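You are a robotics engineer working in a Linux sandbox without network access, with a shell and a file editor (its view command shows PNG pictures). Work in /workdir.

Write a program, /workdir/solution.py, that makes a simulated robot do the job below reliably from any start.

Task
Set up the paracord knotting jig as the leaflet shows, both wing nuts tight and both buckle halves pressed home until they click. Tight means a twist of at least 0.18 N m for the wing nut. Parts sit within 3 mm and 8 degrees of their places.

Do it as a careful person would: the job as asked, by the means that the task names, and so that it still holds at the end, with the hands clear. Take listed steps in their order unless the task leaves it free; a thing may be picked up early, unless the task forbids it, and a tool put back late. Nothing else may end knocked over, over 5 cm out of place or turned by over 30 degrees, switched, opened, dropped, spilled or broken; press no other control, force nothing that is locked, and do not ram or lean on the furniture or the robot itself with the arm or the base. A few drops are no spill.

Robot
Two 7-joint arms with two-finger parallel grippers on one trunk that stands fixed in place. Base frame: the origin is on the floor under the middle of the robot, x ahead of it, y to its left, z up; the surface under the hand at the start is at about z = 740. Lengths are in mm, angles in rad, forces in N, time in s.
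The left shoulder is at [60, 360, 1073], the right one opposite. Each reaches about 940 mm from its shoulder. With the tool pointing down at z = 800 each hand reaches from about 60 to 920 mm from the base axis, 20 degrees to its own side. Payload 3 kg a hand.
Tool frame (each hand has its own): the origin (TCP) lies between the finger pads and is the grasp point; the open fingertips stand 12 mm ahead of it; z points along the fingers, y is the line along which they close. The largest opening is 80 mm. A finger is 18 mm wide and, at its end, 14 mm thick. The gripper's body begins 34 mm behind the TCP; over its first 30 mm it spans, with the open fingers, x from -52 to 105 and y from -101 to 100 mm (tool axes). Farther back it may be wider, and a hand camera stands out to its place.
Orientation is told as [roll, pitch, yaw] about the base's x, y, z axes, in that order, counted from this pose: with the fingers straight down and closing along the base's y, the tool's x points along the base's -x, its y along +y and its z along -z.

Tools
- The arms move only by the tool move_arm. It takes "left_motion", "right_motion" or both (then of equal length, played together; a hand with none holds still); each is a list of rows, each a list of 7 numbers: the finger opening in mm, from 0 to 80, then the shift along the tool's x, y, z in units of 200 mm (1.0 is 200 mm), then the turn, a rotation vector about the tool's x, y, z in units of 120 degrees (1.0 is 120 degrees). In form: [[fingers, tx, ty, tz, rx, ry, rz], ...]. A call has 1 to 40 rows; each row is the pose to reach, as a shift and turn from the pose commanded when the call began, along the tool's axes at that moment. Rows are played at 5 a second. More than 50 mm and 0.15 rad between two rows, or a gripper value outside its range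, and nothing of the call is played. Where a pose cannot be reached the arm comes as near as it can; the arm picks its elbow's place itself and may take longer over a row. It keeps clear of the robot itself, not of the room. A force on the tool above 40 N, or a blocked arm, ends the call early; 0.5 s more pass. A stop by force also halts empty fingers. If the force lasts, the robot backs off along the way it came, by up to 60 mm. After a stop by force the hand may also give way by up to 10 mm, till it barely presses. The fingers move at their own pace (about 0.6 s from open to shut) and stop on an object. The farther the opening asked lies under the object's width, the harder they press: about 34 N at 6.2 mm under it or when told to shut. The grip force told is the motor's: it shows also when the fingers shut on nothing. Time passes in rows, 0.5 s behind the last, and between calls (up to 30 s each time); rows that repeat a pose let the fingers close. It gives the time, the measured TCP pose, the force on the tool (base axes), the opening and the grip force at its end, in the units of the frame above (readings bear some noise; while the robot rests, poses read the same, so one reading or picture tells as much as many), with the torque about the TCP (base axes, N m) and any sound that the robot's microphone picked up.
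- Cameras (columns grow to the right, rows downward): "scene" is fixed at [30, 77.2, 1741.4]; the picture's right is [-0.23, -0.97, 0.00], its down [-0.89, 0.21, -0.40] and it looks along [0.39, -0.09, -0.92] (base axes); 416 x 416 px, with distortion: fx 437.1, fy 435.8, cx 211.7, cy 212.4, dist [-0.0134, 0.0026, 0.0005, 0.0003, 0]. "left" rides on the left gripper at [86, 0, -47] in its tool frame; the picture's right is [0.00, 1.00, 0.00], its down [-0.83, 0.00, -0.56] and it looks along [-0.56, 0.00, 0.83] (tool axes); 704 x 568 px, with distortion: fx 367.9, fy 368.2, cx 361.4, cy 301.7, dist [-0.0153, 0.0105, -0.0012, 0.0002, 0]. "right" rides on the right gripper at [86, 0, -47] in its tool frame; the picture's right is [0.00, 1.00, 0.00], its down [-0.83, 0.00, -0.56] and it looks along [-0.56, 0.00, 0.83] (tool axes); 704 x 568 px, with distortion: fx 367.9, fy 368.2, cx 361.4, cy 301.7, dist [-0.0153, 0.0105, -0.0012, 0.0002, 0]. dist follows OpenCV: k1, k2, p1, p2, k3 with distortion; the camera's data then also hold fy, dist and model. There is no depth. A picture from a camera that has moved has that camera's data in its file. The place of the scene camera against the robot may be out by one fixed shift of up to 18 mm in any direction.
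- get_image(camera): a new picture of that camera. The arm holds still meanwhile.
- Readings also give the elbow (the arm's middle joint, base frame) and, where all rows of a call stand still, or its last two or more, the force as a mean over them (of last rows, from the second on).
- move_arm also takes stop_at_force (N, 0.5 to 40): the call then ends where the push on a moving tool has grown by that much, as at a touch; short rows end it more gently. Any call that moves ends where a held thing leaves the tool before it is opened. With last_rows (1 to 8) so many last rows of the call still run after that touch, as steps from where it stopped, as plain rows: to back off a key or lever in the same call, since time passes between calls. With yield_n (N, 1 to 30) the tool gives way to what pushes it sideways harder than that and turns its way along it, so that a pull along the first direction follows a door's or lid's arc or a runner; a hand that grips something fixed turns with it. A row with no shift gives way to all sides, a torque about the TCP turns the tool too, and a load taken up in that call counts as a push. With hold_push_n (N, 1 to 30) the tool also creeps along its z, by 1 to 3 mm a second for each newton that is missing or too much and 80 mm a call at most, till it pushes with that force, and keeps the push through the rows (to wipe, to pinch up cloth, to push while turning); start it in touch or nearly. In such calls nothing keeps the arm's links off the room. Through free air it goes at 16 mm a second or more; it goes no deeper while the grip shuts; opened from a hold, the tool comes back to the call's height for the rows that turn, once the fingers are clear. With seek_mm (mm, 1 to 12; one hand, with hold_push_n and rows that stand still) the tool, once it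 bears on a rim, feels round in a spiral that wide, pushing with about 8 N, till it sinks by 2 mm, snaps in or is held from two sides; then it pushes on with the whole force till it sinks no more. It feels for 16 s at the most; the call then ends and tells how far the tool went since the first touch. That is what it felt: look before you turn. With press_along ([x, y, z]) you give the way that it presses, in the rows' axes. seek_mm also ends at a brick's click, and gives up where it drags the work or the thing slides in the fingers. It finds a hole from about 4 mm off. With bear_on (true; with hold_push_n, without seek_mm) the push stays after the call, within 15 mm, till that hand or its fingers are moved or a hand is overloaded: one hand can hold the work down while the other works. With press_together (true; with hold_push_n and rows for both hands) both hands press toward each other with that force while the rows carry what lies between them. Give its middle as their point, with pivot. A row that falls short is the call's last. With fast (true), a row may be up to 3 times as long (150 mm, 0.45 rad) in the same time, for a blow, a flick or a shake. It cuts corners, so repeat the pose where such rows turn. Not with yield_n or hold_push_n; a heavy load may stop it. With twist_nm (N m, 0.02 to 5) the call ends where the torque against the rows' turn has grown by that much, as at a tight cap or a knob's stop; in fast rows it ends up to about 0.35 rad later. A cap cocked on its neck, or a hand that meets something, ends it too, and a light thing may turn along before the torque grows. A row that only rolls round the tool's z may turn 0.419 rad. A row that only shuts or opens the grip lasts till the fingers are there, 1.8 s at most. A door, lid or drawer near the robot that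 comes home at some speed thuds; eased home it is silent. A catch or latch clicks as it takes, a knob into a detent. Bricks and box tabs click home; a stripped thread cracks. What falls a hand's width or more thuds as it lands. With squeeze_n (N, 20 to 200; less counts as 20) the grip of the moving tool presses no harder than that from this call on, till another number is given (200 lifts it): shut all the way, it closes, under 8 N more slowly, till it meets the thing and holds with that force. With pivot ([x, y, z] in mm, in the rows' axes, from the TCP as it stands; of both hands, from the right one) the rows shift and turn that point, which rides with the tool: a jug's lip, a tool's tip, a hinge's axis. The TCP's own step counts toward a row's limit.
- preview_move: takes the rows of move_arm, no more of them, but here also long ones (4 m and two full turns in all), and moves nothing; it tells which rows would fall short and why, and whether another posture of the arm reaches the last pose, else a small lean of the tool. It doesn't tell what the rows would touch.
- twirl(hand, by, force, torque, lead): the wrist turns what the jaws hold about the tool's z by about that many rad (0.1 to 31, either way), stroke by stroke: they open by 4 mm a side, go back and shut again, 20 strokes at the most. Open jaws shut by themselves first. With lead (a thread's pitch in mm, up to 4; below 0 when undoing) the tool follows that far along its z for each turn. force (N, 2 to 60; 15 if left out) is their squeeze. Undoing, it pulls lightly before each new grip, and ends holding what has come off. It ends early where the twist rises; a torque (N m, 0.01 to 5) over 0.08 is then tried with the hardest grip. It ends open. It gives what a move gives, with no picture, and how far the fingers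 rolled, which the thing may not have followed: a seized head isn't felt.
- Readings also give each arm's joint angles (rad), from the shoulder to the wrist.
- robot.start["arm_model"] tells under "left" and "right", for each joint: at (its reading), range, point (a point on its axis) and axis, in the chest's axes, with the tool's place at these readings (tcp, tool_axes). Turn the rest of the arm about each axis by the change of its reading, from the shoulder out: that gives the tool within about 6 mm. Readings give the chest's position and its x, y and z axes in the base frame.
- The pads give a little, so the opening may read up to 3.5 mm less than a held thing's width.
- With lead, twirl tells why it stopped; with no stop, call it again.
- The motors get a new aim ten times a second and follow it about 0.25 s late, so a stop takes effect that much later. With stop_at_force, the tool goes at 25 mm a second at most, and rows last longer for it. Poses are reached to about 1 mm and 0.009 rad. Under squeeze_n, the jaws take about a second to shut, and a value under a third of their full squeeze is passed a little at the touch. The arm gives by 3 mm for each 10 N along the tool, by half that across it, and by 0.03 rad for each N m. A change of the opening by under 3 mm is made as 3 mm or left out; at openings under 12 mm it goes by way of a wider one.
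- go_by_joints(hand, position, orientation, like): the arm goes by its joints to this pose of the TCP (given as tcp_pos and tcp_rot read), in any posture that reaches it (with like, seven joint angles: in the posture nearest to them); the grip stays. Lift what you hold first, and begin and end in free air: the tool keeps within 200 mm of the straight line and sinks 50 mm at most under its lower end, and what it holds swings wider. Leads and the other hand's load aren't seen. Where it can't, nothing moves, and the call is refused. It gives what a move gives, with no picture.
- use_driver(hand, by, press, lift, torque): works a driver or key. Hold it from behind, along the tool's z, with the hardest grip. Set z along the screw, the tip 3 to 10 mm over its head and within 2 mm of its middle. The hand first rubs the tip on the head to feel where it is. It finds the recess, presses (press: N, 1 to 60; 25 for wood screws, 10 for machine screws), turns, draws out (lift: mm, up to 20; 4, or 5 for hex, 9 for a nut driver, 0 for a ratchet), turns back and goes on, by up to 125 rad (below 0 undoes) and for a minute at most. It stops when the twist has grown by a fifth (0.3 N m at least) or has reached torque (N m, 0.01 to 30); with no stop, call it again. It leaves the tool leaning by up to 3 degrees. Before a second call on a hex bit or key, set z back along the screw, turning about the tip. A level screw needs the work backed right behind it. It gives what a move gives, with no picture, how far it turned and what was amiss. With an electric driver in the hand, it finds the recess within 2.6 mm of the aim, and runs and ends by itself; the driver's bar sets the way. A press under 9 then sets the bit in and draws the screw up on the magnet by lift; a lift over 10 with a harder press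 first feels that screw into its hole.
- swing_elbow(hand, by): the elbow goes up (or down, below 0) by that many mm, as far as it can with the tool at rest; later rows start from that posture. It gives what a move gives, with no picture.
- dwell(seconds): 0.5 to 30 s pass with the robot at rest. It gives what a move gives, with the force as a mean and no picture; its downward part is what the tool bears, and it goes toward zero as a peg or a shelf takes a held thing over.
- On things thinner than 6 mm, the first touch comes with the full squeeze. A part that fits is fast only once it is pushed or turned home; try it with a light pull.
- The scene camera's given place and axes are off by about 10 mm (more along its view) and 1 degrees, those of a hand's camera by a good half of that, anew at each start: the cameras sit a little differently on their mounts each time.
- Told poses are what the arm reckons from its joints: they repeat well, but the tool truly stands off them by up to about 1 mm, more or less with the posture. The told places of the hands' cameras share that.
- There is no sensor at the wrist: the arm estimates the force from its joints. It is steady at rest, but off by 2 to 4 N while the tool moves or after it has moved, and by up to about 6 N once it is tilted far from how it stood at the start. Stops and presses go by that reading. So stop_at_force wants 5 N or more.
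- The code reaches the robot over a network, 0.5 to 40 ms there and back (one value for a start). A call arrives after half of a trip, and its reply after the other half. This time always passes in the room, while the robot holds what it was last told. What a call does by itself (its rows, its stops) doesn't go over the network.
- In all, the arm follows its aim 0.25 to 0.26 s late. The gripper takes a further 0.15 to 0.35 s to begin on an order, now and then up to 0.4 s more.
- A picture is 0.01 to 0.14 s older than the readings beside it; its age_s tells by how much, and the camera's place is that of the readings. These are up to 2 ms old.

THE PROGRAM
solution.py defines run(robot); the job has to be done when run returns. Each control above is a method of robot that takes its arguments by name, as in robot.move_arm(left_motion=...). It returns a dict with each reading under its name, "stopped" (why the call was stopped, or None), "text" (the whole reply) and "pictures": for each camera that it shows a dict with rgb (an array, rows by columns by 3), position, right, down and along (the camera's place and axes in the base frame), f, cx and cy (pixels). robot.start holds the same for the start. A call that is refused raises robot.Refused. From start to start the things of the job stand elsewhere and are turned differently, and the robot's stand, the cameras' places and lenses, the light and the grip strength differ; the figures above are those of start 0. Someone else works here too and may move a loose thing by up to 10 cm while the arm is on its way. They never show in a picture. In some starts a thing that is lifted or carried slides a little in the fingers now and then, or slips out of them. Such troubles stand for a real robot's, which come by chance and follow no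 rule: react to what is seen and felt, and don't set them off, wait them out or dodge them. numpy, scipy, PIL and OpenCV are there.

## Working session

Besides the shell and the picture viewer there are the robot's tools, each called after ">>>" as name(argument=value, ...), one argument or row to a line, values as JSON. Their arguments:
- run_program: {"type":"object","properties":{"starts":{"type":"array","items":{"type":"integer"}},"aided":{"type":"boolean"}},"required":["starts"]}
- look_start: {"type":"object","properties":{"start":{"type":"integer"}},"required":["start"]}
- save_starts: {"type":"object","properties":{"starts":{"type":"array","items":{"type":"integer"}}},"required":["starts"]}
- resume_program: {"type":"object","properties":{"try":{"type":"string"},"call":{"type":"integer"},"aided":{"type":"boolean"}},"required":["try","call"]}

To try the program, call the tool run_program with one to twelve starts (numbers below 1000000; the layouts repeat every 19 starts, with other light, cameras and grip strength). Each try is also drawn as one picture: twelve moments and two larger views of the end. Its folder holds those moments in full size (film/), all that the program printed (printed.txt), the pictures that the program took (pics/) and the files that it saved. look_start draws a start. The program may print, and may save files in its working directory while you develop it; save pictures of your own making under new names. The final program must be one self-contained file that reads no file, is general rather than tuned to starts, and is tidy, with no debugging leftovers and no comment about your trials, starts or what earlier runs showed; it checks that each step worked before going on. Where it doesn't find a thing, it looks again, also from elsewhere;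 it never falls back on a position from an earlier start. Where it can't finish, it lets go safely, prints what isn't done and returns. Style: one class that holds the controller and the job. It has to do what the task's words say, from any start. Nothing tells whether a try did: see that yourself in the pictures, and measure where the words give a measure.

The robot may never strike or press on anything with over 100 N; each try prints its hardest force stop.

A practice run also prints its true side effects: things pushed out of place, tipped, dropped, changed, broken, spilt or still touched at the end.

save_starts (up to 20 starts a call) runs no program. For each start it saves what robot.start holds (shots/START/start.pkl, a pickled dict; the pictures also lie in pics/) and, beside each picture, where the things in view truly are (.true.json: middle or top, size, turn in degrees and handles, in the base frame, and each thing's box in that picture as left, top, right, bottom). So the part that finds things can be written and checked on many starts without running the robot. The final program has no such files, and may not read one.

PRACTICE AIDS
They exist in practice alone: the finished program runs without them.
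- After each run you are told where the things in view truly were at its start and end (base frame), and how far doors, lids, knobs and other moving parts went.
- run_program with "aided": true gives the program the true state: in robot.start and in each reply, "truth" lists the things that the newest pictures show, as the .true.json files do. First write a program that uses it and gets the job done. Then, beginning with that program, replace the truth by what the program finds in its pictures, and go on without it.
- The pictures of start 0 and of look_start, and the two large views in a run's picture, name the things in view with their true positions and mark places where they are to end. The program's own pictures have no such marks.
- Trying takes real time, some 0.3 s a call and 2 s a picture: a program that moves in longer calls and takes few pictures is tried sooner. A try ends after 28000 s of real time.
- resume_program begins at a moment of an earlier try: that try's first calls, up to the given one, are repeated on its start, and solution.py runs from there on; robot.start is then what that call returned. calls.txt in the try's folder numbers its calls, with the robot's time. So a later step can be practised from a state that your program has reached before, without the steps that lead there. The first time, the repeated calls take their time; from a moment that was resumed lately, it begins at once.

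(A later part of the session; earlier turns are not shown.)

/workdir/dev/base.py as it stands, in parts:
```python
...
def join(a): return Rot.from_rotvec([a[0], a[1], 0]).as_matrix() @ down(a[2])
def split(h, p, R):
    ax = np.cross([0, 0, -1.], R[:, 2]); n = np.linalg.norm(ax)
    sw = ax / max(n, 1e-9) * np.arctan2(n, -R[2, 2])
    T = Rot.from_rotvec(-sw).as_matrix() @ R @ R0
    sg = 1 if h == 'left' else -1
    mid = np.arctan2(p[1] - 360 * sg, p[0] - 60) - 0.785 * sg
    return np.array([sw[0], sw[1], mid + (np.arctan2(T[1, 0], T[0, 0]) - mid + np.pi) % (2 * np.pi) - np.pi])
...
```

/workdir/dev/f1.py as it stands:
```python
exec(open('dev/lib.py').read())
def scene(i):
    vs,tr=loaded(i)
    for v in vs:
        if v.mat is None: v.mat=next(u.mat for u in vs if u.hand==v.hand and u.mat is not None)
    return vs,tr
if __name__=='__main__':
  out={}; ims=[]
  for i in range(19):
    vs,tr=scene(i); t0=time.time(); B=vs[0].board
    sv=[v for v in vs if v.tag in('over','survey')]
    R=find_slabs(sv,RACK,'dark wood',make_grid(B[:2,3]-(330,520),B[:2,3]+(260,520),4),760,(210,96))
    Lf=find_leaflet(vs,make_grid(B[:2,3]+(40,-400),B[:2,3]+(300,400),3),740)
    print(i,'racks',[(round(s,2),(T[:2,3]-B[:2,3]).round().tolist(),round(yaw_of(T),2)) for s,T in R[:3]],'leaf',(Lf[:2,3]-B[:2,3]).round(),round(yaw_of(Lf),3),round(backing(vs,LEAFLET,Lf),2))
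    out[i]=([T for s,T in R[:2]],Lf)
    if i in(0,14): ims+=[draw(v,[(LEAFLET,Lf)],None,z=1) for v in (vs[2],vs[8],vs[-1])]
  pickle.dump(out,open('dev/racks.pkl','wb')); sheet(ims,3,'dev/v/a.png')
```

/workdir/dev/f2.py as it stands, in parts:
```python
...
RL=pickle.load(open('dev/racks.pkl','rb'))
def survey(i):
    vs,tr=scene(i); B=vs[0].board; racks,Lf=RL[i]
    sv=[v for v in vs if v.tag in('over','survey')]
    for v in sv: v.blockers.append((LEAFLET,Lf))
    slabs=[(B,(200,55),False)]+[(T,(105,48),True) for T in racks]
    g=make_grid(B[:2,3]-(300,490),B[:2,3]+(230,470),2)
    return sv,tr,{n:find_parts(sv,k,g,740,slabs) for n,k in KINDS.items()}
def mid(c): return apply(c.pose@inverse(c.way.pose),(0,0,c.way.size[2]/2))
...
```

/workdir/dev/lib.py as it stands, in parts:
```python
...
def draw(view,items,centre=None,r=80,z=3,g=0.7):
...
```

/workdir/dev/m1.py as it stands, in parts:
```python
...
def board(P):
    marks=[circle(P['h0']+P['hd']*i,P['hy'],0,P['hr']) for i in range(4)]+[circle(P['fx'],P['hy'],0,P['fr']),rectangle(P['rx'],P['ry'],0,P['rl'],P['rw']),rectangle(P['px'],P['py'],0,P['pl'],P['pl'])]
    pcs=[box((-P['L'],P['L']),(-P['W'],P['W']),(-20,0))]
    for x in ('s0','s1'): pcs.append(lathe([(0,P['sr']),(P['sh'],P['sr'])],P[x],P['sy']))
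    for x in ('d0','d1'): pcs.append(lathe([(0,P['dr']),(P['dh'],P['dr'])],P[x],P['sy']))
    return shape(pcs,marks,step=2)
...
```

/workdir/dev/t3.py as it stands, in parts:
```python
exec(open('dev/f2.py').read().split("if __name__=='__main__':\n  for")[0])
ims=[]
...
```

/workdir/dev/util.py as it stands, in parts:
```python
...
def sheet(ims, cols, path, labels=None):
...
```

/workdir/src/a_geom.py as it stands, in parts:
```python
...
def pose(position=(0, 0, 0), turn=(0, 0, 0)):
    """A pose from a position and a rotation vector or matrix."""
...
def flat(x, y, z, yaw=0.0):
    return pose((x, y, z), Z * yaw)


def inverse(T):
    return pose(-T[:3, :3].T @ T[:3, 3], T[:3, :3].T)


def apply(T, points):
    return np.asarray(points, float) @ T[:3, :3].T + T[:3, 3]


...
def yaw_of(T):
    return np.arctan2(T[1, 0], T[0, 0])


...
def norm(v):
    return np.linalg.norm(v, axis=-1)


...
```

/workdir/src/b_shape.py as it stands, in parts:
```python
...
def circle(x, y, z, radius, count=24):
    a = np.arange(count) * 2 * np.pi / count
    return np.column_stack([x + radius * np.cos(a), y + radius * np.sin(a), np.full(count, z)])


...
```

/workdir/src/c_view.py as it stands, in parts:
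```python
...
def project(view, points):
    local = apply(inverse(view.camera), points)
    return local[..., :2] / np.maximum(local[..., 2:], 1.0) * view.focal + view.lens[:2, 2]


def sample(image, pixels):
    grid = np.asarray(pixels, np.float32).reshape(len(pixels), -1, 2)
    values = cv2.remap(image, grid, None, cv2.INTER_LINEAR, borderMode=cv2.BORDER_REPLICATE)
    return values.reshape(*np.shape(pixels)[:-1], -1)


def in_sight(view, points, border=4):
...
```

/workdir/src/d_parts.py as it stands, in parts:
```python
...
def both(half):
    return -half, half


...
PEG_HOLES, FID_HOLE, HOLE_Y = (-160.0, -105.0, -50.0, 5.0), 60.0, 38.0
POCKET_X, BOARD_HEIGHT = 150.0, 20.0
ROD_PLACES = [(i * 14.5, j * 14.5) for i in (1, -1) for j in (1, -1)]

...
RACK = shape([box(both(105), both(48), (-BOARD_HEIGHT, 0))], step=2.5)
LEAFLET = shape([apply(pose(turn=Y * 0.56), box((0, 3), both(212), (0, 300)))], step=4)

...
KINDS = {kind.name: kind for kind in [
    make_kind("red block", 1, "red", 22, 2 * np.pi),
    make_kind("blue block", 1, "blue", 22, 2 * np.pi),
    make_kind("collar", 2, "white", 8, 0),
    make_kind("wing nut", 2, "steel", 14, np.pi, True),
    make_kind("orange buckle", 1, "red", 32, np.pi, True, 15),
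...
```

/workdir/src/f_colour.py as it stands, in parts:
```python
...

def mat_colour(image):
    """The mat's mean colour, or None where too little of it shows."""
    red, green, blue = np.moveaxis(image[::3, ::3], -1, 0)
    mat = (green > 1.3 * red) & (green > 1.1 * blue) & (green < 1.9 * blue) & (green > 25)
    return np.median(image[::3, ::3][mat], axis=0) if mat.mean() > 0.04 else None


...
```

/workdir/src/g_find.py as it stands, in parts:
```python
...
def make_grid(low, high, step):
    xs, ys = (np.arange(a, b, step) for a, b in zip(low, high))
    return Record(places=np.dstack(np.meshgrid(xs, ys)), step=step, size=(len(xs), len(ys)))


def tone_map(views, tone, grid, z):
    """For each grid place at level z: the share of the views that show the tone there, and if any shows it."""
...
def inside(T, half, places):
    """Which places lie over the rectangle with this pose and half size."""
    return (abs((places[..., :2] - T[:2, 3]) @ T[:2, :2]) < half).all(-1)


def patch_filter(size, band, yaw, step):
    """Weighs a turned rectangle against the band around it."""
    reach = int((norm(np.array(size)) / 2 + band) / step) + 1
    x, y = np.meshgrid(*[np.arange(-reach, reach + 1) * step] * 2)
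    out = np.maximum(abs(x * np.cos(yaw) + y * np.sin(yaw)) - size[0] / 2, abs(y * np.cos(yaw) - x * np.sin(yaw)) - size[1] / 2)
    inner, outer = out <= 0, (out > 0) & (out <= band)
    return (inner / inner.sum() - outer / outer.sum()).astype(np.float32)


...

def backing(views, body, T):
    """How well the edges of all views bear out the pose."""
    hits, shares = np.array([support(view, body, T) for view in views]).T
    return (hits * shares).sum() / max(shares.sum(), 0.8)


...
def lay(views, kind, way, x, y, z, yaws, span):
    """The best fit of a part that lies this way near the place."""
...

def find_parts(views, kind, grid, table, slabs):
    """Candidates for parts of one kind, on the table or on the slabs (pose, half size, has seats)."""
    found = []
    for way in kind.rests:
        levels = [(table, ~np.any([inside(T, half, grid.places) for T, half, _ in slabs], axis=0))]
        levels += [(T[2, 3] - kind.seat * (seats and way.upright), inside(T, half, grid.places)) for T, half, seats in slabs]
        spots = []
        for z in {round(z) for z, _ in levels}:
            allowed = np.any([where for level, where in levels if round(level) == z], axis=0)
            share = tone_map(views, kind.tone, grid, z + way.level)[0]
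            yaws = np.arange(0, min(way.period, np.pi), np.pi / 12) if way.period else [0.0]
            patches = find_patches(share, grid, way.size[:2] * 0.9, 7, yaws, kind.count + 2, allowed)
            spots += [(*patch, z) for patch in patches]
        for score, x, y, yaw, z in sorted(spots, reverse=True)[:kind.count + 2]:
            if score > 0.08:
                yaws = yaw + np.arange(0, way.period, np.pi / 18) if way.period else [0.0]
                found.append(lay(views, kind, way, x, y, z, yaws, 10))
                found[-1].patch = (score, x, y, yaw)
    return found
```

View /workdir/dev/v/a.png

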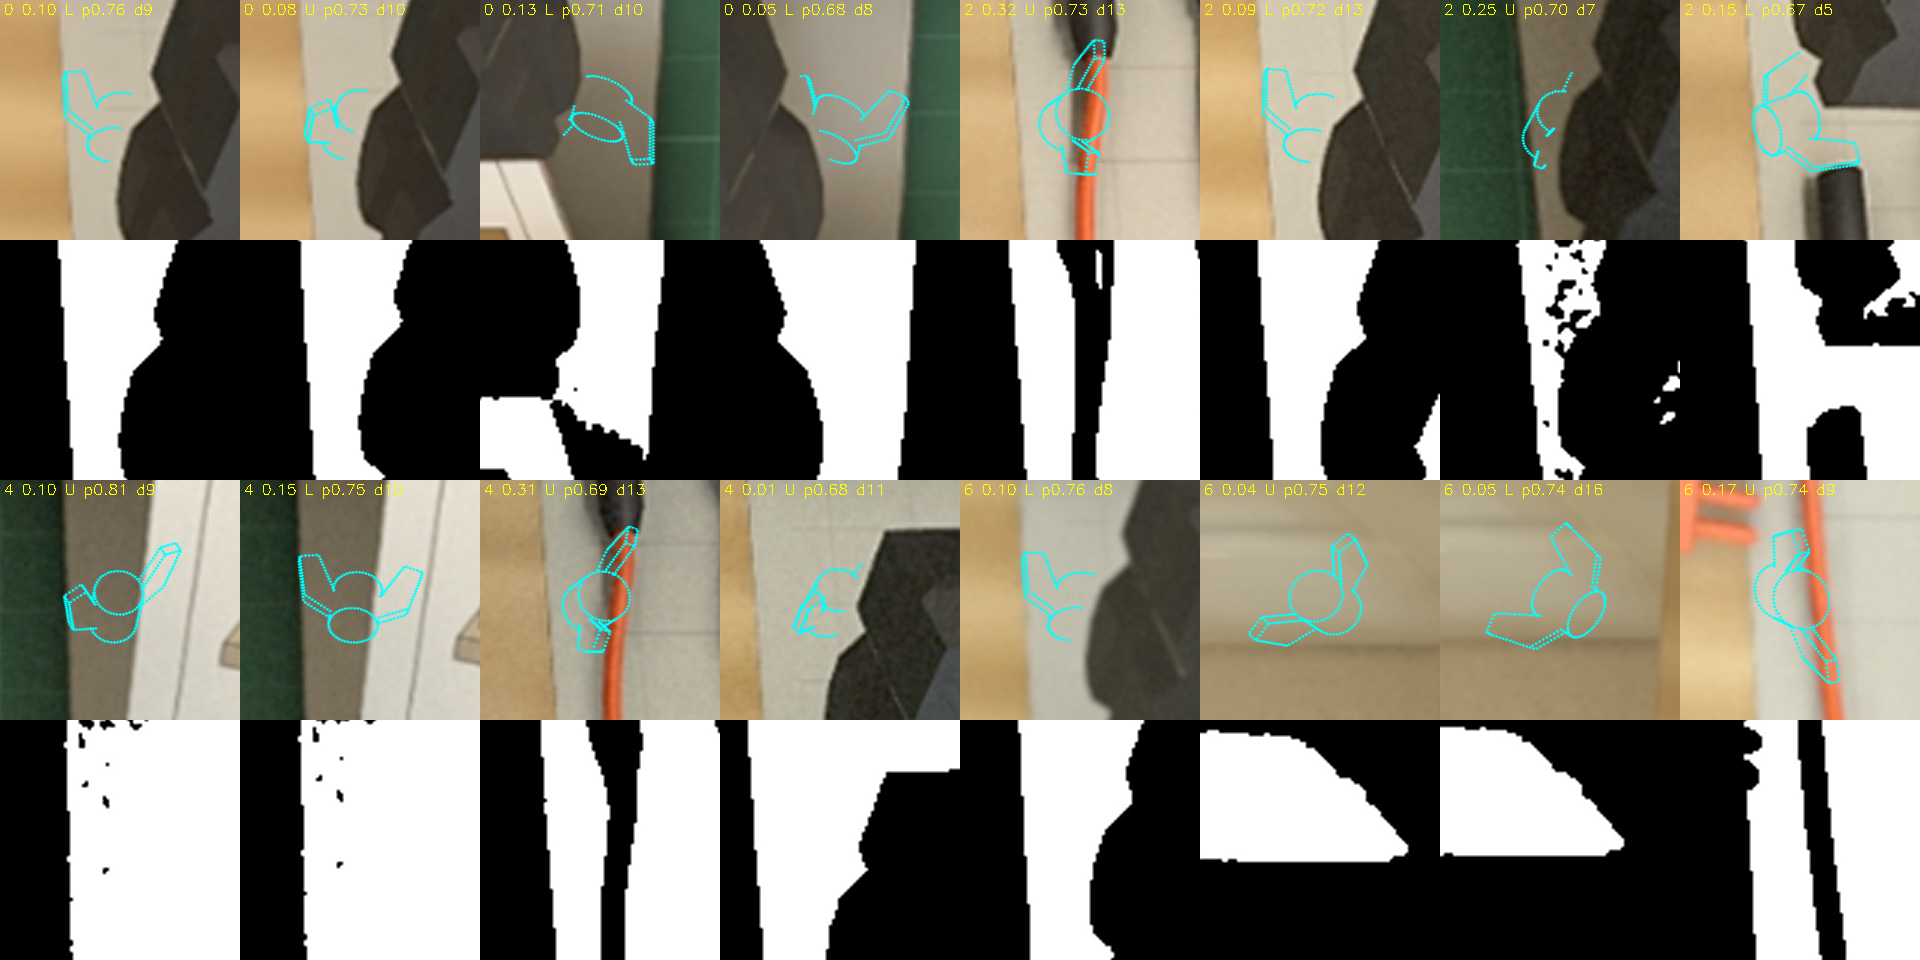

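```bash
cd /workdir && python - <<'E'
p='src/g_find.py'; s=open(p).read()
a=s.index('def patch_filter'); b=s.index('def backing')
s=s[:a]+'''def patch_scores(share, grid, size, band, yaw):
    """Weighs a turned rectangle against the two fullest of the four bands along its sides."""
    reach = int((norm(np.array(size)) / 2 + band) / grid.step) + 1
    places = np.dstack(np.meshgrid(*[np.arange(-reach, reach + 1) * grid.step] * 2))
    x, y = np.array(size) / 2
    zones = [((0, 0), (x, y))] + [((sign * (x + band / 2), 0), (band / 2, y)) for sign in (1, -1)] \\
        + [((0, sign * (y + band / 2)), (x, band / 2)) for sign in (1, -1)]
    kernels = [inside(flat(0, 0, 0, yaw) @ flat(*middle, 0), half, places).astype(np.float32) for middle, half in zones]
    inner, *sides = (cv2.filter2D(share, -1, kernel / kernel.sum(), borderType=0) for kernel in kernels)
    return inner - np.sort(sides, axis=0)[2:].mean(0)


def find_patches(share, grid, size, band, yaws, count, allowed=1.0):
    """The best places (score, x, y, yaw) for a rectangle of one tone, each at least its width from the others."""
    scores = np.array([patch_scores(share, grid, size, band, yaw) for yaw in yaws])
    best, found = scores.max(0) * allowed, []
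    for _ in range(count):
        at = np.unravel_index(best.argmax(), best.shape)
        found.append((best[at], *grid.places[at], yaws[scores[:, at[0], at[1]].argmax()]))
        best[inside(flat(*found[-1][1:3], 0, found[-1][3]), np.maximum(size, 13) * 0.9, grid.places)] = 0
    return found


def find_mat(views, grid, z):
    """The pose and half size of the mat on the bench."""
    mat = cv2.morphologyEx((tone_map(views, "mat", grid, z)[0] > 0.6).astype(np.uint8), cv2.MORPH_OPEN, np.ones((3, 3)))
    _, labels, stats, _ = cv2.connectedComponentsWithStats(mat)
    large = 1 + np.flatnonzero(stats[1:, cv2.CC_STAT_AREA] > 0.1 * stats[1:, cv2.CC_STAT_AREA].max())
    middle, size, angle = cv2.minAreaRect(grid.places[np.isin(labels, large)].astype(np.float32))
    return flat(*middle, z, np.radians(angle)), np.array(size) / 2


'''+s[b:]
a=s.index('def find_parts')
s=s[:a]+'''def find_parts(views, kind, grid, table, slabs, region):
    """Candidates for parts of one kind in the region, on the table or on the slabs (pose, half size, has seats)."""
    found = []
    for way in kind.rests:
        levels = [(table, ~np.any([inside(T, half, grid.places) for T, half, _ in slabs], axis=0))]
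        levels += [(T[2, 3] - kind.seat * (seats and way.upright), inside(T, half, grid.places)) for T, half, seats in slabs]
        spots = []
        for z in {round(z) for z, _ in levels}:
            allowed = region & np.any([where for level, where in levels if round(level) == z], axis=0)
            share = tone_map(views, kind.tone, grid, z + way.level)[0]
            yaws = np.arange(0, min(way.period, np.pi), np.pi / 12) if way.period else [0.0]
            if (share * allowed).any():
                patches = find_patches(share, grid, way.size[:2] * 0.9, 7, yaws, kind.count + 2, allowed)
                spots += [(*patch, z) for patch in patches]
        spots = [spot for spot in sorted(spots, reverse=True)[:kind.count + 2] if spot[0] > 0.08]
        if kind.name == "rod" and way.upright:
            spots += [(0, *apply(T, hole)[:2], 0, T[2, 3] - kind.seat) for T, _, seats in slabs if seats for hole in RACK_HOLES]
        for score, x, y, yaw, z in spots:
            yaws = yaw + np.arange(0, way.period, np.pi / 18) if way.period else [0.0]
            found.append(lay(views, kind, way, x, y, z, yaws, 10))
            found[-1].patch = (score, x, y, yaw)
    return found


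'''
open(p,'w').write(s)
p='src/d_parts.py'; s=open(p).read()
s=s.replace('LEAFLET = shape','RACK_HOLES = box((-75.5, -25, 25, 75.5), both(24), [0])\nLEAFLET = shape')
open(p,'w').write(s)
p='dev/f2.py'; s=open(p).read()
s=s.replace("    return sv,tr,{n:find_parts(sv,k,g,740,slabs) for n,k in KINDS.items()}","""    M,half=find_mat(sv,make_grid(B[:2,3]-(450,650),B[:2,3]+(450,650),4),740); print('mat',M[:2,3].round(),half.round(),round(yaw_of(M),2))
    region=inside(M,half+20,g.places)&~inside(Lf@pose((90,0,0)),(90,212),g.places)
    return sv,tr,{n:find_parts(sv,k,g,740,slabs,region) for n,k in KINDS.items()}""")
open(p,'w').write(s)
E
export OMP_NUM_THREADS=1 OPENBLAS_NUM_THREADS=1; (python dev/f2.py 0 2 4 6 > /tmp/a &  python dev/f2.py 1 3 5 9 > /tmp/b; wait; cat /tmp/a /tmp/b)
```

```text
mat [572. -24.] [402. 258.] 1.57
0 red b 70,13x|blue  61|colla 69,65,22x,15x|wing  68L?,64L?,34?,31?|orang 66L?,42?,36?|purpl 65L?,30?,30?|rod b 80,25x,10x|ball 56,26x,22x|rod 56,52,52,52,48,47|space 69,8x,4x|peg 66,62,57,49,32Lx,30Lx|fid 55?,27L?,11L? 32
mat [572. -25.] [258. 402.] 0.0
2 red b 47,19x|blue  50|colla 74,71,26x,16x|wing  63L?,34?,31?,28L?|orang 70L?,37?,35?|purpl 68L?,42?,42?|rod b 79,14x,4x|ball 33x,23x,15x|rod 53,52,51,49,49,47Lx|space 72,12x,10x|peg 60,59,57,54,43Lx,36Lx|fid 66?,29L?,25L? 29
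mat [572. -26.] [402. 258.] 1.57
4 red b 61,11x|blue  53|colla 60,59,28x,16x|wing  55L?,51L?,28?,26?|orang 64L?,35?,29?|purpl 62L?,33?,28?|rod b 68,14x,12x|ball 77,25x,22x|rod 53,53,53,53,49,49|space 73,19x,18x|peg 61,59,50,48,48Lx,43Lx|fid 50?,36L?,35L? 29
mat [722.  25.] [402. 258.] 1.57
6 red b 65,16x|blue  50|colla 78,68,17x,17x|wing  60L?,57L?,32?,29L?|orang 59L?,32?,29?|purpl 62L?,37?,24?|rod b 70,9x,6x|ball 51,24x,21x|rod 46,45Lx,45,43,43,42|space 65,10x,6x|peg 64,56,52,51,33x,28Lx|fid 15x,13Lx,9x 29
mat [522. 124.] [402. 258.] 1.57
1 red b 63,11x|blue  52|colla 82,58,22x,15x|wing  63L?,56L?,34?,28?|orang 57L?,32?,25L?|purpl 56L?,29?,28?|rod b 60,15x,8x|ball 51,24x,21x|rod 55,53,50,50,49,49|space 56,15x,4x|peg 63,61,56,55,29Lx,27x|fid 54?,11L?,10L? 33
mat [622. -75.] [402. 258.] 1.57
3 red b 68,16x,14x|blue  59|colla 76,75,25x,18x|wing  68L?,62L?,37L?,36?|orang 64L?,50?,40?|purpl 67L?,32?,29?|rod b 10x,9x,7x|ball 52,23x,21x|rod 55,52,52,52,49,48Lx|space 73,20x,8x|peg 67,66,60,53,32~,31Lx|fid 48?,32L?,17? 32
mat [522.  25.] [402. 258.] 1.57
5 red b 74,19x|blue  63|colla 77,75,23x,16x|wing  65L?,64L?,35?,30?|orang 70L?,49?,26?|purpl 66L?,35?,34?|rod b 79,13x,11x|ball 55,25x,25x|rod 61,54,54,54,54,52|space 74,19x,5x|peg 72,69,65,63,37Lx,36x|fid 63?,19L?,11L? 30
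mat [522.  25.] [402. 258.] 1.57
9 red b 70,21x,15x|blue  53|colla 76,67,20x,17x|wing  73L?,65L?,32?,32?|orang 66L,39x,39x|purpl 64L?,28?,23?|rod b 78,15x,9x|ball 64,29x,25x|rod 55,55,52,52,51,51|space 75,14x,10x|peg 71,68,60,54L,36Lx,34Lx|fid 59,14Lx,10x 29
```

```bash
cd /workdir && cat > dev/t4.py <<'E'
exec(open('dev/f2.py').read().split("if __name__=='__main__':\n  for")[0])
ims=[]
for a in sys.argv[1:]:
    i,name=a.split(':'); i=int(i); vs,tr=scene(i); sv=[v for v in vs if v.tag in('over','survey')]; B=vs[0].board; k=KINDS[name]
    g=make_grid(B[:2,3]-(300,490),B[:2,3]+(230,470),2)
    for v in sv: v.blockers.append((LEAFLET,RL[i][1]))
    z=740+k.rests[-1 if name=='wing nut' else 0].level
    sh=tone_map(sv,k.tone,g,z)[0]
    col=np.zeros((*g.size[::-1],3)); n=np.zeros(g.size[::-1])
    for v in sv[1:4]+sv[5:]:
        P=np.dstack([g.places,np.full(n.shape,z)]); px=project(v,P); w=sample(v.fields['clear'],px)[...,0]*((px>0).all(2)&(px<[703,567]).all(2))/ (1+(norm(P[...,:2]-v.camera[:2,3])/80)**4); col+=sample(v.image,px)*w[...,None]; n+=w
    col=u8(col/np.maximum(n,1e-6)[...,None]); m=np.dstack([sh*255]*3).astype(np.uint8)
    F=pickle.load(open(f'dev/v/F{i}.pkl','rb'))[name]
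    for s,T,up,p in F: cv2.circle(m,tuple(((np.array(p[1:3])-g.places[0,0])/2).astype(int)),8,(255,0,0),1)
    ims+=[np.ascontiguousarray(x.transpose(1,0,2)[::-1,::-1]) for x in (col,m)]
sheet([cv2.resize(x,None,fx=1.5,fy=1.5) for x in ims],2,'dev/v/a.png')
E
python dev/t4.py 2:ball "2:wing nut" 6:fid "3:rod block"
```

```text
(no output)
```

View /workdir/dev/v/a.png

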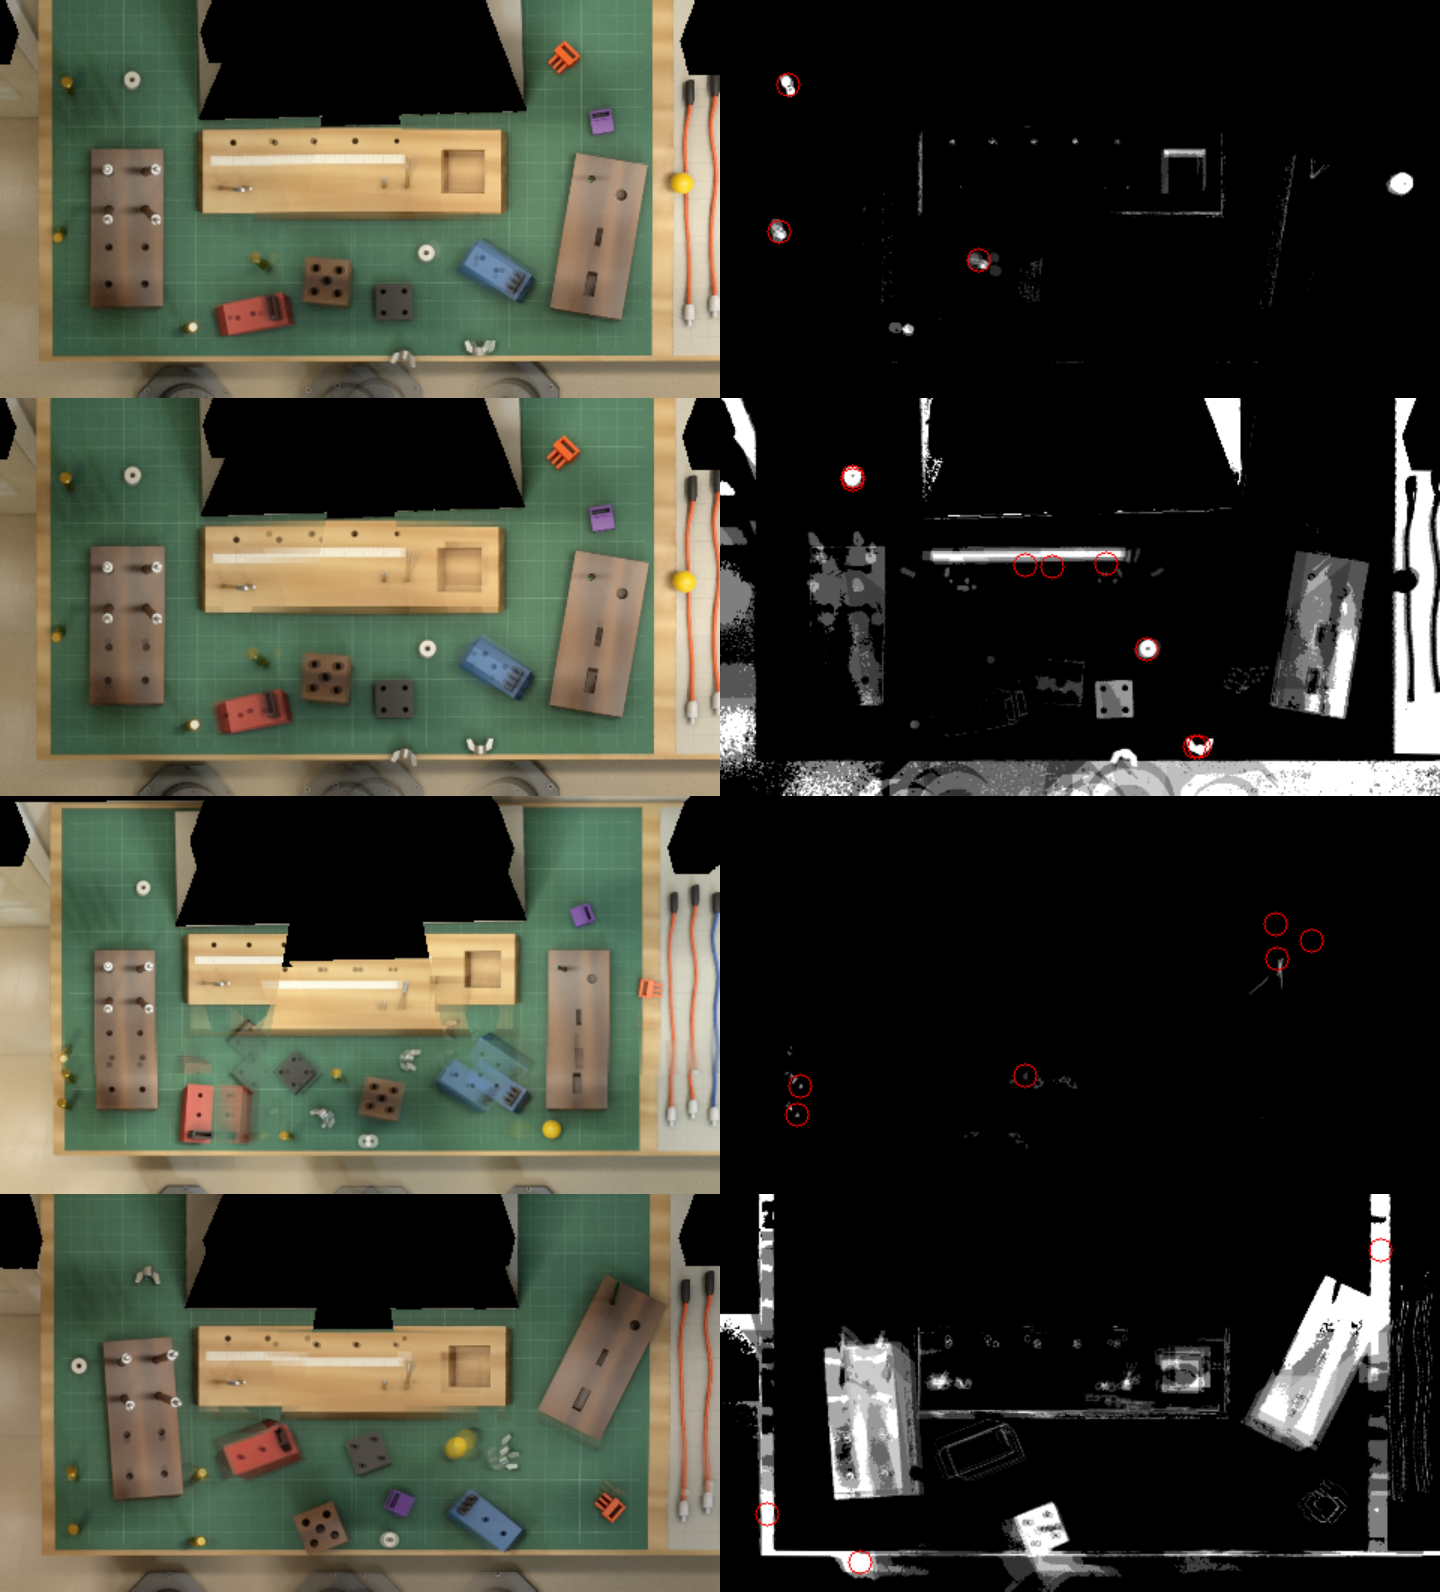

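```bash
cd /workdir && cat > dev/t5.py <<'E'
exec(open('dev/f2.py').read().split("if __name__=='__main__':\n  for")[0])
i=3;vs,tr=scene(i); sv=[v for v in vs if v.tag in('over','survey')]; B=vs[0].board; k=KINDS['rod block']
g=make_grid(B[:2,3]-(300,490),B[:2,3]+(230,470),2)
sh=tone_map(sv,k.tone,g,770)[0]
print([t for t in tr if t['name']=='rod block'], [T[:3,3] for T in RL[i][0]])
print(find_patches(sh,g,(50,50),7,np.arange(6)*np.pi/12,4))
print([(f[0],f[3]) for f in pickle.load(open(f'dev/v/F{i}.pkl','rb'))['rod block']])
E
python dev/t5.py
```

```text
[{'name': 'rod block', 'centre': [392.0, -34.0, 758.0], 'size': [56.0, 56.0, 36.0], 'yaw': -68.0, 'tilt': 0, 'foot_top_z': [740.0, 776.0]}] [array([541.91, 202.03, 760.  ]), array([ 621.65, -409.47,  760.  ])]
[(np.float32(0.4297452), np.float64(347.9782644738401), np.float64(207.16279272536542), np.float64(0.5235987755982988)), (np.float32(0.3045419), np.float64(763.9782644738401), np.float64(-486.8372072746346), np.float64(0.7853981633974483)), (np.float32(0.2763824), np.float64(411.9782644738401), np.float64(331.1627927253654), np.float64(0.7853981633974483)), (np.float32(0.26532823), np.float64(747.9782644738401), np.float64(-96.83720727463458), np.float64(0.0))]
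[(np.float64(0.1029931213608606), (np.float32(0.2763824), np.float64(411.9782644738401), np.float64(331.1627927253654), np.float64(0.7853981633974483))), (np.float64(0.09006121495549568), (np.float32(0.42656982), np.float64(347.9782644738401), np.float64(207.16279272536542), np.float64(0.5235987755982988))), (np.float64(0.07949221806061045), (np.float32(0.3045419), np.float64(763.9782644738401), np.float64(-486.8372072746346), np.float64(0.7853981633974483)))]
```

```bash
cd /workdir && cat >> dev/t5.py <<'E'
ix=np.unravel_index(norm(g.places-(392,-34)).argmin(),sh.shape); print(ix,sh.shape)
print(sh[ix[0]-20:ix[0]+21:4,ix[1]-20:ix[1]+21:4])
print([patch_scores(sh,g,(50,50),7,a)[ix] for a in np.arange(6)*np.pi/12])
E
python dev/t5.py | tail -14
```

```text
[(np.float64(0.1029931213608606), (np.float32(0.2763824), np.float64(411.9782644738401), np.float64(331.1627927253654), np.float64(0.7853981633974483))), (np.float64(0.09006121495549568), (np.float32(0.42656982), np.float64(347.9782644738401), np.float64(207.16279272536542), np.float64(0.5235987755982988))), (np.float64(0.07949221806061045), (np.float32(0.3045419), np.float64(763.9782644738401), np.float64(-486.8372072746346), np.float64(0.7853981633974483)))]
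(np.int64(265), np.int64(41)) (480, 265)
[[0.5  0.25 0.   0.   0.   0.   0.   0.   0.   0.   0.  ]
 [0.5  0.25 0.   0.9  0.86 0.11 0.   0.   0.   0.   0.  ]
 [0.5  0.75 0.   1.   0.82 0.5  0.72 0.25 0.   0.   0.  ]
 [0.5  0.75 0.68 1.   0.75 0.25 1.   1.   1.   0.99 0.  ]
 [0.5  1.   1.   1.   1.   0.41 1.   0.78 0.69 0.95 0.  ]
 [0.75 1.   1.   1.   1.   0.16 1.   1.   1.   0.2  0.  ]
 [0.6  1.   1.   0.92 1.   0.94 1.   1.   1.   0.   0.  ]
 [0.36 0.8  1.   1.   1.   1.   0.87 1.   0.87 0.   0.  ]
 [0.2  0.57 0.3  0.7  1.   1.   0.59 1.   0.   0.   0.  ]
 [0.2  0.29 0.   0.23 0.4  0.61 0.73 1.   0.   0.   0.  ]
 [0.2  0.4  0.17 0.15 0.4  0.2  0.07 0.   0.   0.   0.  ]]
[np.float32(0.18568534), np.float32(0.22008097), np.float32(0.13788378), np.float32(0.12267065), np.float32(0.18243772), np.float32(0.16204524)]
```

```bash
cd /workdir && python - <<'E'
p='src/g_find.py'; s=open(p).read()
s=s.replace('''    reach = int((norm(np.array(size)) / 2 + band) / grid.step) + 1
''','''    reach = int((norm(np.array(size)) / 2 + 1.5 * band) / grid.step) + 1
''')
s=s.replace('''[((sign * (x + band / 2), 0), (band / 2, y)) for sign in (1, -1)] \\
        + [((0, sign * (y + band / 2)), (x, band / 2)) for sign in (1, -1)]''','''[((sign * (x + band), 0), (band / 2, y)) for sign in (1, -1)] \\
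        + [((0, sign * (y + band)), (x, band / 2)) for sign in (1, -1)]''')
s=s.replace("way.size[:2] * 0.9, 7, yaws","way.size[:2] * 0.95, 8, yaws")
a=s.index('def find_parts')
s=s[:a]+'''def find_parts(views, kind, grid, scene, region):
    """Candidates for parts of one kind in the region: on the table, on the board, or on or in a rack."""
    on_racks = np.any([inside(T, RACK_HALF, grid.places) for T in scene.racks], axis=0)
    on_board = inside(scene.board, BOARD_HALF, grid.places)
    table, top = scene.board[2, 3] - BOARD_HEIGHT, scene.board[2, 3]
    counted = inside(scene.mat, scene.mat_half + 6, grid.places) | (kind.tone not in DULL_TONES)
    found = []
    for way in kind.rests:
        spots, seat = [], kind.seat * way.upright
        levels = [(table, ~on_racks & ~on_board), (top, on_racks | on_board)] + [(top - seat, on_racks)] * (seat > 0)
        for z, allowed in levels:
            share = tone_map(views, kind.tone, grid, z + way.level)[0] * counted
            yaws = np.arange(0, min(way.period, np.pi), np.pi / 12) if way.period else [0.0]
            if (share * allowed * region).any():
                patches = find_patches(share, grid, way.size[:2] * 0.95, 8, yaws, kind.count + 2, allowed & region)
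                spots += [(*patch, z) for patch in patches if patch[0] > 0.08]
        spots = sorted(spots, reverse=True)[:kind.count + 2]
        holes = [apply(T, (*hole, -seat)) for T in scene.racks for hole in RACK_HOLES.get(kind.name, []) if seat]
        spots += [(0, x, y, 0, z) for x, y, z in holes if region[norm(grid.places - (x, y)) < 3].any()]
        for score, x, y, yaw, z in spots:
            yaws = yaw + np.arange(0, way.period, np.pi / 18) if way.period else [0.0]
            found.append(lay(views, kind, way, x, y, z, yaws, 10))
    return found


def footprint(part):
    """Points that fill the part, seen from above."""
    return apply(part.pose, part.kind.core)[:, :2]


def choose(candidates, wanted):
    """The best candidates that don't overlap, as many of each kind as are wanted."""
    chosen = []
    for part in sorted(candidates, key=lambda c: -c.score):
        free = all(norm(footprint(part)[:, None] - footprint(other)).min() > 6 for other in chosen)
        if part.score > 0.36 and free and sum(c.kind is part.kind for c in chosen) < wanted[part.kind.name]:
            chosen.append(part)
    return chosen


'''
open(p,'w').write(s)
p='src/d_parts.py'; s=open(p).read()
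s=s.replace('RACK_HOLES = box((-75.5, -25, 25, 75.5), both(24), [0])\n','RACK_HOLES = {"rod": [(x, y) for x in (-75.5, -25, 25, 75.5) for y in both(24)], "fid": [(75, 20), (-75, -20)]}\n')
s=s.replace('POCKET_X, BOARD_HEIGHT = 150.0, 20.0','POCKET_X, BOARD_HEIGHT = 150.0, 20.0\nBOARD_HALF, RACK_HALF = np.array([200.0, 55.0]), np.array([105.0, 48.0])')
open(p,'w').write(s)
p='src/f_colour.py'; s=open(p).read()
s=s.replace('''}


def mat_colour''','''}
DULL_TONES = ("white", "steel", "black", "dark wood")  # the room around the mat has these too


def mat_colour''')
open(p,'w').write(s)
E
cat > dev/f2.py <<'E'
exec(open('dev/f1.py').read().split("if __name__")[0])
NAMES={'red end block':'red block','blue end block':'blue block','nylon collar':'collar','rod block':'rod block','knotting rod':'rod','cord peg':'peg','core ball':'ball','rod spacer':'spacer','lacing fid':'fid','pronged buckle':'orange buckle','socket buckle':'purple buckle','wing nut':'wing nut'}
RL=pickle.load(open('dev/racks.pkl','rb'))
def survey(i):
    vs,tr=scene(i); B=vs[0].board; racks,Lf=RL[i]
    sv=[v for v in vs if v.tag in('over','survey')]
    for v in sv: v.blockers.append((LEAFLET,Lf))
    g=make_grid(B[:2,3]-(300,490),B[:2,3]+(290,470),2)
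    M,half=find_mat(sv,make_grid(B[:2,3]-(450,650),B[:2,3]+(450,650),4),740)
    sc=Record(board=B,racks=racks,mat=M,mat_half=half,leaflet=Lf)
    region=inside(M,half+70,g.places)&~inside(Lf@pose((90,0,0)),(90,212),g.places)
    return sv,tr,sc,{n:find_parts(sv,k,g,sc,region) for n,k in KINDS.items()}
def mid(c): return apply(c.pose@inverse(c.way.pose),(0,0,c.way.size[2]/2))
if __name__=='__main__':
  for i in map(int,sys.argv[1:]):
    t0=time.time(); sv,tr,sc,F=survey(i); line=[]
    ch=choose(sum(F.values(),[]),{n:k.count for n,k in KINDS.items()})
    for n,cs in F.items():
        T=[np.array(t['centre']) for t in tr if NAMES.get(t['name'])==n]; out=[]; mine=[c for c in ch if c.kind.name==n]
        for c in mine:
            d=min([norm(t-mid(c)) for t in T],default=None)
            out.append(f"{int(c.score*100)}{'' if c.way.upright else 'L'}{'' if d is None else '' if d<3 else 'x' if d>12 else '~'}")
        line.append(n[:3]+' '+','.join(out)+' MISSING'*(KINDS[n].count-len(mine)))
    print(i,'|'.join(line),round(time.time()-t0),flush=True)
    pickle.dump((sc,[(c.kind.name,c.score,c.pose,c.way.upright) for c in ch]),open(f'dev/v/F{i}.pkl','wb'))
E
export OMP_NUM_THREADS=1 OPENBLAS_NUM_THREADS=1; (python dev/f2.py 0 2 4 6 8 10 12 14 16 18 > /tmp/a &  python dev/f2.py 1 3 5 7 9 11 13 15 17 > /tmp/b; wait; sort -n /tmp/a /tmp/b)
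```

```text
0 red 70|blu 51|col 69,65|win 68L,64L|ora 65L|pur 65L|rod 80|bal 56|rod 56,52,52,48|spa 69|peg 66,61,57,50|fid 54 28
1 red 63|blu 49|col 83,58|win 56L MISSING|ora 57L|pur 56L|rod 60|bal 51|rod 55,50,49,47|spa 56|peg 62,61,56,55|fid 54 28
2 red 72|blu 50|col 74,71|win 63L,57L|ora 70L|pur 69L|rod 79|bal 76|rod 53,51,49,46|spa 72|peg 60,59,57,54|fid 66 31
3 red 67|blu 56|col 75,74|win 68L,62L|ora 64L|pur 67L|rod 72|bal 50|rod 52,52,52,49|spa 73|peg 67,65,60,53|fid 47 30
4 red 61|blu 53|col 60,59|win 51L MISSING|ora 64L|pur 60L|rod 69|bal 77|rod 53,53,49,41|spa 73|peg 60,59,51,48|fid 50 31
5 red 74|blu 59|col 77,75|win 65L,65L|ora 70L|pur 66L|rod 79|bal 54|rod 61,54,54,52|spa 74|peg 72,68,65,63|fid 63 30
6 red 65|blu 50|col 78,68|win 60L MISSING|ora 58L|pur 61L|rod 70|bal 52|rod 46,45,44Lx,43|spa 65|peg 64,57,52,51|fid 55 34
7 red 66|blu 37~|col 71,66|win 62L,62L|ora 75L|pur 58L|rod 69|bal 50|rod 58,51,48,43|spa 69|peg 63,63,62,60|fid 59 38
8 red 64|blu 40|col 68,65|win 62L MISSING|ora 68L|pur 65L|rod 70|bal 64|rod 50,49,47,46|spa 65|peg 57,55,54,52|fid 52 36
9 red 73|blu 53|col 76,67|win 73L,65L|ora 65L|pur 64L|rod 78|bal 63|rod 55,52,51,49|spa 75|peg 72,69,60,52L|fid 58 38
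10 red 78|blu 47|col 70,62|win 77L,54L|ora 63L|pur 61L|rod 72|bal 71|rod 59,55,52,50|spa 66|peg 71,69,57,56|fid 53 38
11 red 67|blu 49|col 75,66|win 64L,58L|ora 63L|pur 62L|rod 75|bal 58|rod 44,43,41,40Lx|spa 67|peg 58,57,56,54|fid 56 35
12 red 73|blu 62|col 73,65|win 67L,62L|ora 64L|pur 64L|rod 78|bal 56|rod 55,54,52Lx,50|spa 75|peg 69,67,62,58|fid 64 33
13 red 74|blu 38~|col 81,69|win 67L,59L|ora 67L|pur 66L|rod 80|bal 58|rod 52,52,51,49|spa 72|peg 66,58,56,55|fid 56 34
14 red 74|blu 40~|col 72,64|win 64L,38|ora 61L|pur 66L|rod 77|bal 54|rod 53,49,46,45x|spa 71|peg 64,64,62,61|fid 63 34
15 red 73|blu 62|col 79,73|win 69L,65L|ora 63L|pur 63L|rod 80|bal 64|rod 56,56,49Lx,45|spa 73|peg 70,61,61,60|fid 56 36
16 red 69|blu 54|col 78,67|win 80L,69L|ora 69L|pur 60L|rod 74|bal 55|rod 53,49,47Lx,47Lx|spa 73|peg 68,64,61,58|fid 60 35
17 red 74|blu 54|col 72,70|win 64L,63L|ora 72L|pur 70L|rod 81|bal 56|rod 58,56,54,53|spa 75|peg 62,61,61,61|fid 37 35
18 red 63|blu 50|col 66,58|win 69L,60L|ora 62L|pur 70L|rod 65|bal 62|rod 54,54,52,51|spa 62|peg 66,63,52L,51|fid 57 42
```

```bash
cd /workdir && python - <<'E'
p='src/g_find.py'; s=open(p).read()
a=s.index('def find_parts')
s=s[:a]+'''def find_candidates(views, kind, way, grid, scene, region, count, thorough):
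    """Fits of parts that lie this way in the region: on the table, on or in a rack, or on the board."""
    on_racks = np.any([inside(T, RACK_HALF, grid.places) for T in scene.racks], axis=0)
    on_board = inside(scene.board, BOARD_HALF, grid.places)
    top, seat, spots = scene.board[2, 3], kind.seat * way.upright, []
    counted = inside(scene.mat, scene.mat_half + 6, grid.places) | (kind.tone not in DULL_TONES)
    levels = [(top - BOARD_HEIGHT, ~on_racks & ~on_board), (top, on_racks | on_board & thorough)]
    for z, allowed in levels + [(top - seat, on_racks)] * (seat > 0):
        share = tone_map(views, kind.tone, grid, z + way.level)[0] * counted
        yaws = np.arange(0, min(way.period, np.pi), np.pi / 12) if way.period else [0.0]
        if (share * allowed * region).any():
            patches = find_patches(share, grid, way.size[:2] * 0.95, 8, yaws, count, allowed & region)
            spots += [(*patch, z) for patch in patches if patch[0] > 0.08]
    spots = [spot[1:] for spot in sorted(spots, reverse=True)[:count] if spot[0] > 0.3 * max(spots)[0] or thorough]
    holes = [apply(T, (*hole, -seat)) for T in scene.racks for hole in RACK_HOLES.get(kind.name, []) if seat]
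    spots += [(x, y, 0, z) for x, y, z in holes if region[norm(grid.places - (x, y)) < 3].any()]
    turns = np.arange(0, way.period, min(0.17, 7 / norm(way.size[:2]))) if way.period else np.zeros(1)
    return [lay(views, kind, way, x, y, z, yaw + turns, 10) for x, y, yaw, z in spots]


def corners(part):
    return apply(part.pose, np.vstack(part.kind.body.pieces))


def covers(part, places, margin):
    """Which places lie under the part, or within the margin of it."""
    sides = ConvexHull(corners(part)[:, :2]).equations
    return (places[..., :2] @ sides[:, :2].T + sides[:, 2]).max(-1) < margin


def find_parts(views, kind, count, grid, scene, region, others, thorough=False):
    """Up to count parts of one kind in the region that stand clear of the others."""
    for other in others:
        region = region & ~covers(other, grid.places, 3)
    candidates, chosen = [], []
    for way in kind.rests:
        candidates += find_candidates(views, kind, way, grid, scene, region, count + 2 + 4 * thorough, thorough)
        chosen = []
        for part in sorted(candidates, key=lambda c: -c.score):
            core = apply(part.pose, kind.core)
            if part.score > 0.36 and not any(covers(other, core, 1).mean() > 0.3 for other in [*others, *chosen]):
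                chosen.append(part)
        if kind.name == "rod" and len(chosen) >= count:
            break
    return chosen[:count]


'''
open(p,'w').write(s)
p='dev/f2.py'; s=open(p).read()
s=s.replace("    return sv,tr,sc,{n:find_parts(sv,k,g,sc,region) for n,k in KINDS.items()}","""    ch=[]
    for n in ORDER: ch+=find_parts(sv,KINDS[n],KINDS[n].count,g,sc,region,ch)
    return sv,tr,sc,ch""")
s=s.replace("RL=pickle","ORDER=['red block','blue block','rod block','spacer','ball','collar','orange buckle','purple buckle','peg','fid','rod','wing nut']\nRL=pickle")
s=s.replace("sv,tr,sc,F=survey(i)","sv,tr,sc,ch=survey(i)").replace("    ch=choose(sum(F.values(),[]),{n:k.count for n,k in KINDS.items()})\n","").replace("for n,cs in F.items():","for n in KINDS:")
open(p,'w').write(s)
E
export OMP_NUM_THREADS=1 OPENBLAS_NUM_THREADS=1; (python dev/f2.py 0 2 4 6 8 10 12 14 16 18 > /tmp/a &  python dev/f2.py 1 3 5 7 9 11 13 15 17 > /tmp/b; wait; sort -n /tmp/a /tmp/b)
```

```text
0 red 70|blu 51|col 69,65|win 68L,64L|ora 65L|pur 65L|rod 80|bal 56|rod 56,52,52,48|spa 69|peg 66,61,57,50|fid 54 32
1 red 63|blu 49|col 83,58|win 62L,56L|ora 57L|pur 56L|rod 60|bal 51|rod 55,50,49,47|spa 56|peg 62,61,56,55|fid 54 33
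2 red 72|blu 50|col 74,71|win 63L,57L|ora 70L|pur 69L|rod 79|bal 76|rod 53,51,49,46|spa 72|peg 60,59,57,54|fid 66 31
3 red 67|blu 60|col 75,74|win 68L,63L|ora 64L|pur 67L|rod 72|bal 50|rod 52,52,52,49|spa 73|peg 67,65,60,53|fid 47 30
4 red 61|blu 53|col 60,59|win 56L,51L|ora 64L|pur 60L|rod 69|bal 77|rod 53,53,49,41|spa 73|peg 60,59,51,48|fid 50 34
5 red 74|blu 59|col 77,75|win 65L,65L|ora 70L|pur 66L|rod 79|bal 54|rod 61,54,54,52|spa 74|peg 72,68,65,63|fid 63 29
6 red 65|blu 51|col 78,68|win 60L,57L|ora 58L|pur 61L|rod 70|bal 52|rod 46,45,43,42|spa 65|peg 64,57,52,51|fid 55 33
7 red 66|blu 38~|col 71,66|win 62L,61L|ora 75L|pur 58L|rod 69|bal 50|rod 58,51,48,43|spa 69|peg 63,63,62,60|fid 59 34
8 red 64|blu 51|col 68,65|win 64L,62L|ora 68L|pur 65L|rod 70|bal 64|rod 50,49,47,46|spa 65|peg 57,55,54,52|fid 52 33
9 red 73|blu 53|col 76,67|win 73L,64L|ora 65L|pur 64L|rod 78|bal 63|rod 55,52,51,49|spa 75|peg 72,69,60,53L|fid 58 32
10 red 78|blu 47|col 70,62|win 77L,54L|ora 63L|pur 61L|rod 72|bal 71|rod 59,55,52,50|spa 65|peg 71,69,57,56|fid 53 32
11 red 67|blu 57|col 75,66|win 64L,58L|ora 63L|pur 62L|rod 75|bal 58|rod 44,43,41,40|spa 67|peg 58,57,56,54|fid 56 30
12 red 73|blu 62|col 73,65|win 67L,62L|ora 64L|pur 64L|rod 78|bal 56|rod 55,54,50,49|spa 75|peg 69,67,62,58|fid 64 28
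13 red 74|blu 39~|col 81,69|win 67L,59L|ora 67L|pur 66L|rod 80|bal 58|rod 52,52,51,49|spa 72|peg 66,58,56,55|fid 56 30
14 red 74|blu 40~|col 72,64|win 78L,64L|ora 61L|pur 66L|rod 77|bal 54|rod 53,49,46,45x|spa 71|peg 64,64,62,61|fid 63 30
15 red 73|blu 62|col 79,73|win 69L,65L|ora 63L|pur 63L|rod 80|bal 64|rod 56,56,45,42|spa 73|peg 70,61,61,60|fid 56 32
16 red 69|blu 54|col 78,67|win 80L,69L|ora 69L|pur 60L|rod 74|bal 55|rod 53,51,49,46|spa 73|peg 68,64,61,58|fid 60 28
17 red 74|blu 54|col 72,70|win 64L,63L|ora 72L|pur 70L|rod 81|bal 56|rod 58,56,54,53|spa 75|peg 62,61,61,61|fid 37 33
18 red 63|blu 50|col 66,58|win 69L,60L|ora 62L|pur 70L|rod 65|bal 62|rod 54,54,52,51|spa 62|peg 66,63,52L,51|fid 57 33
```

```bash
cd /workdir && cat > dev/t3.py <<'E'
exec(open('dev/f2.py').read().split("if __name__=='__main__':\n  for")[0])
ims=[]
for a in sys.argv[1:]:
    i,name=a.split(':'); i=int(i)
    vs,tr=scene(i); sv=[v for v in vs if v.tag in('over','survey')]
    sc,F=pickle.load(open(f'dev/v/F{i}.pkl','rb')); F=[f for f in F if f[0]==name]
    c=np.mean([apply(f[2],KINDS[name].core).mean(0) for f in F],0)
    for v in sorted([v for v in sv if in_sight(v,c[None],20)[0]] or sv,key=lambda v:norm(v.camera[:3,3]-c))[:2]:
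        r=100
        im=draw(v,[(KINDS[name].body,f[2]) for f in F],c,r=r,z=1.9); cv2.putText(im,a,(3,14),0,0.5,(255,255,0)); ims.append(im)
sheet(ims,4,'dev/v/a.png')
E
python dev/t3.py "7:blue block" "13:blue block" "14:blue block" 14:rod 17:fid "0:blue block"
```

```text
(no output)
```

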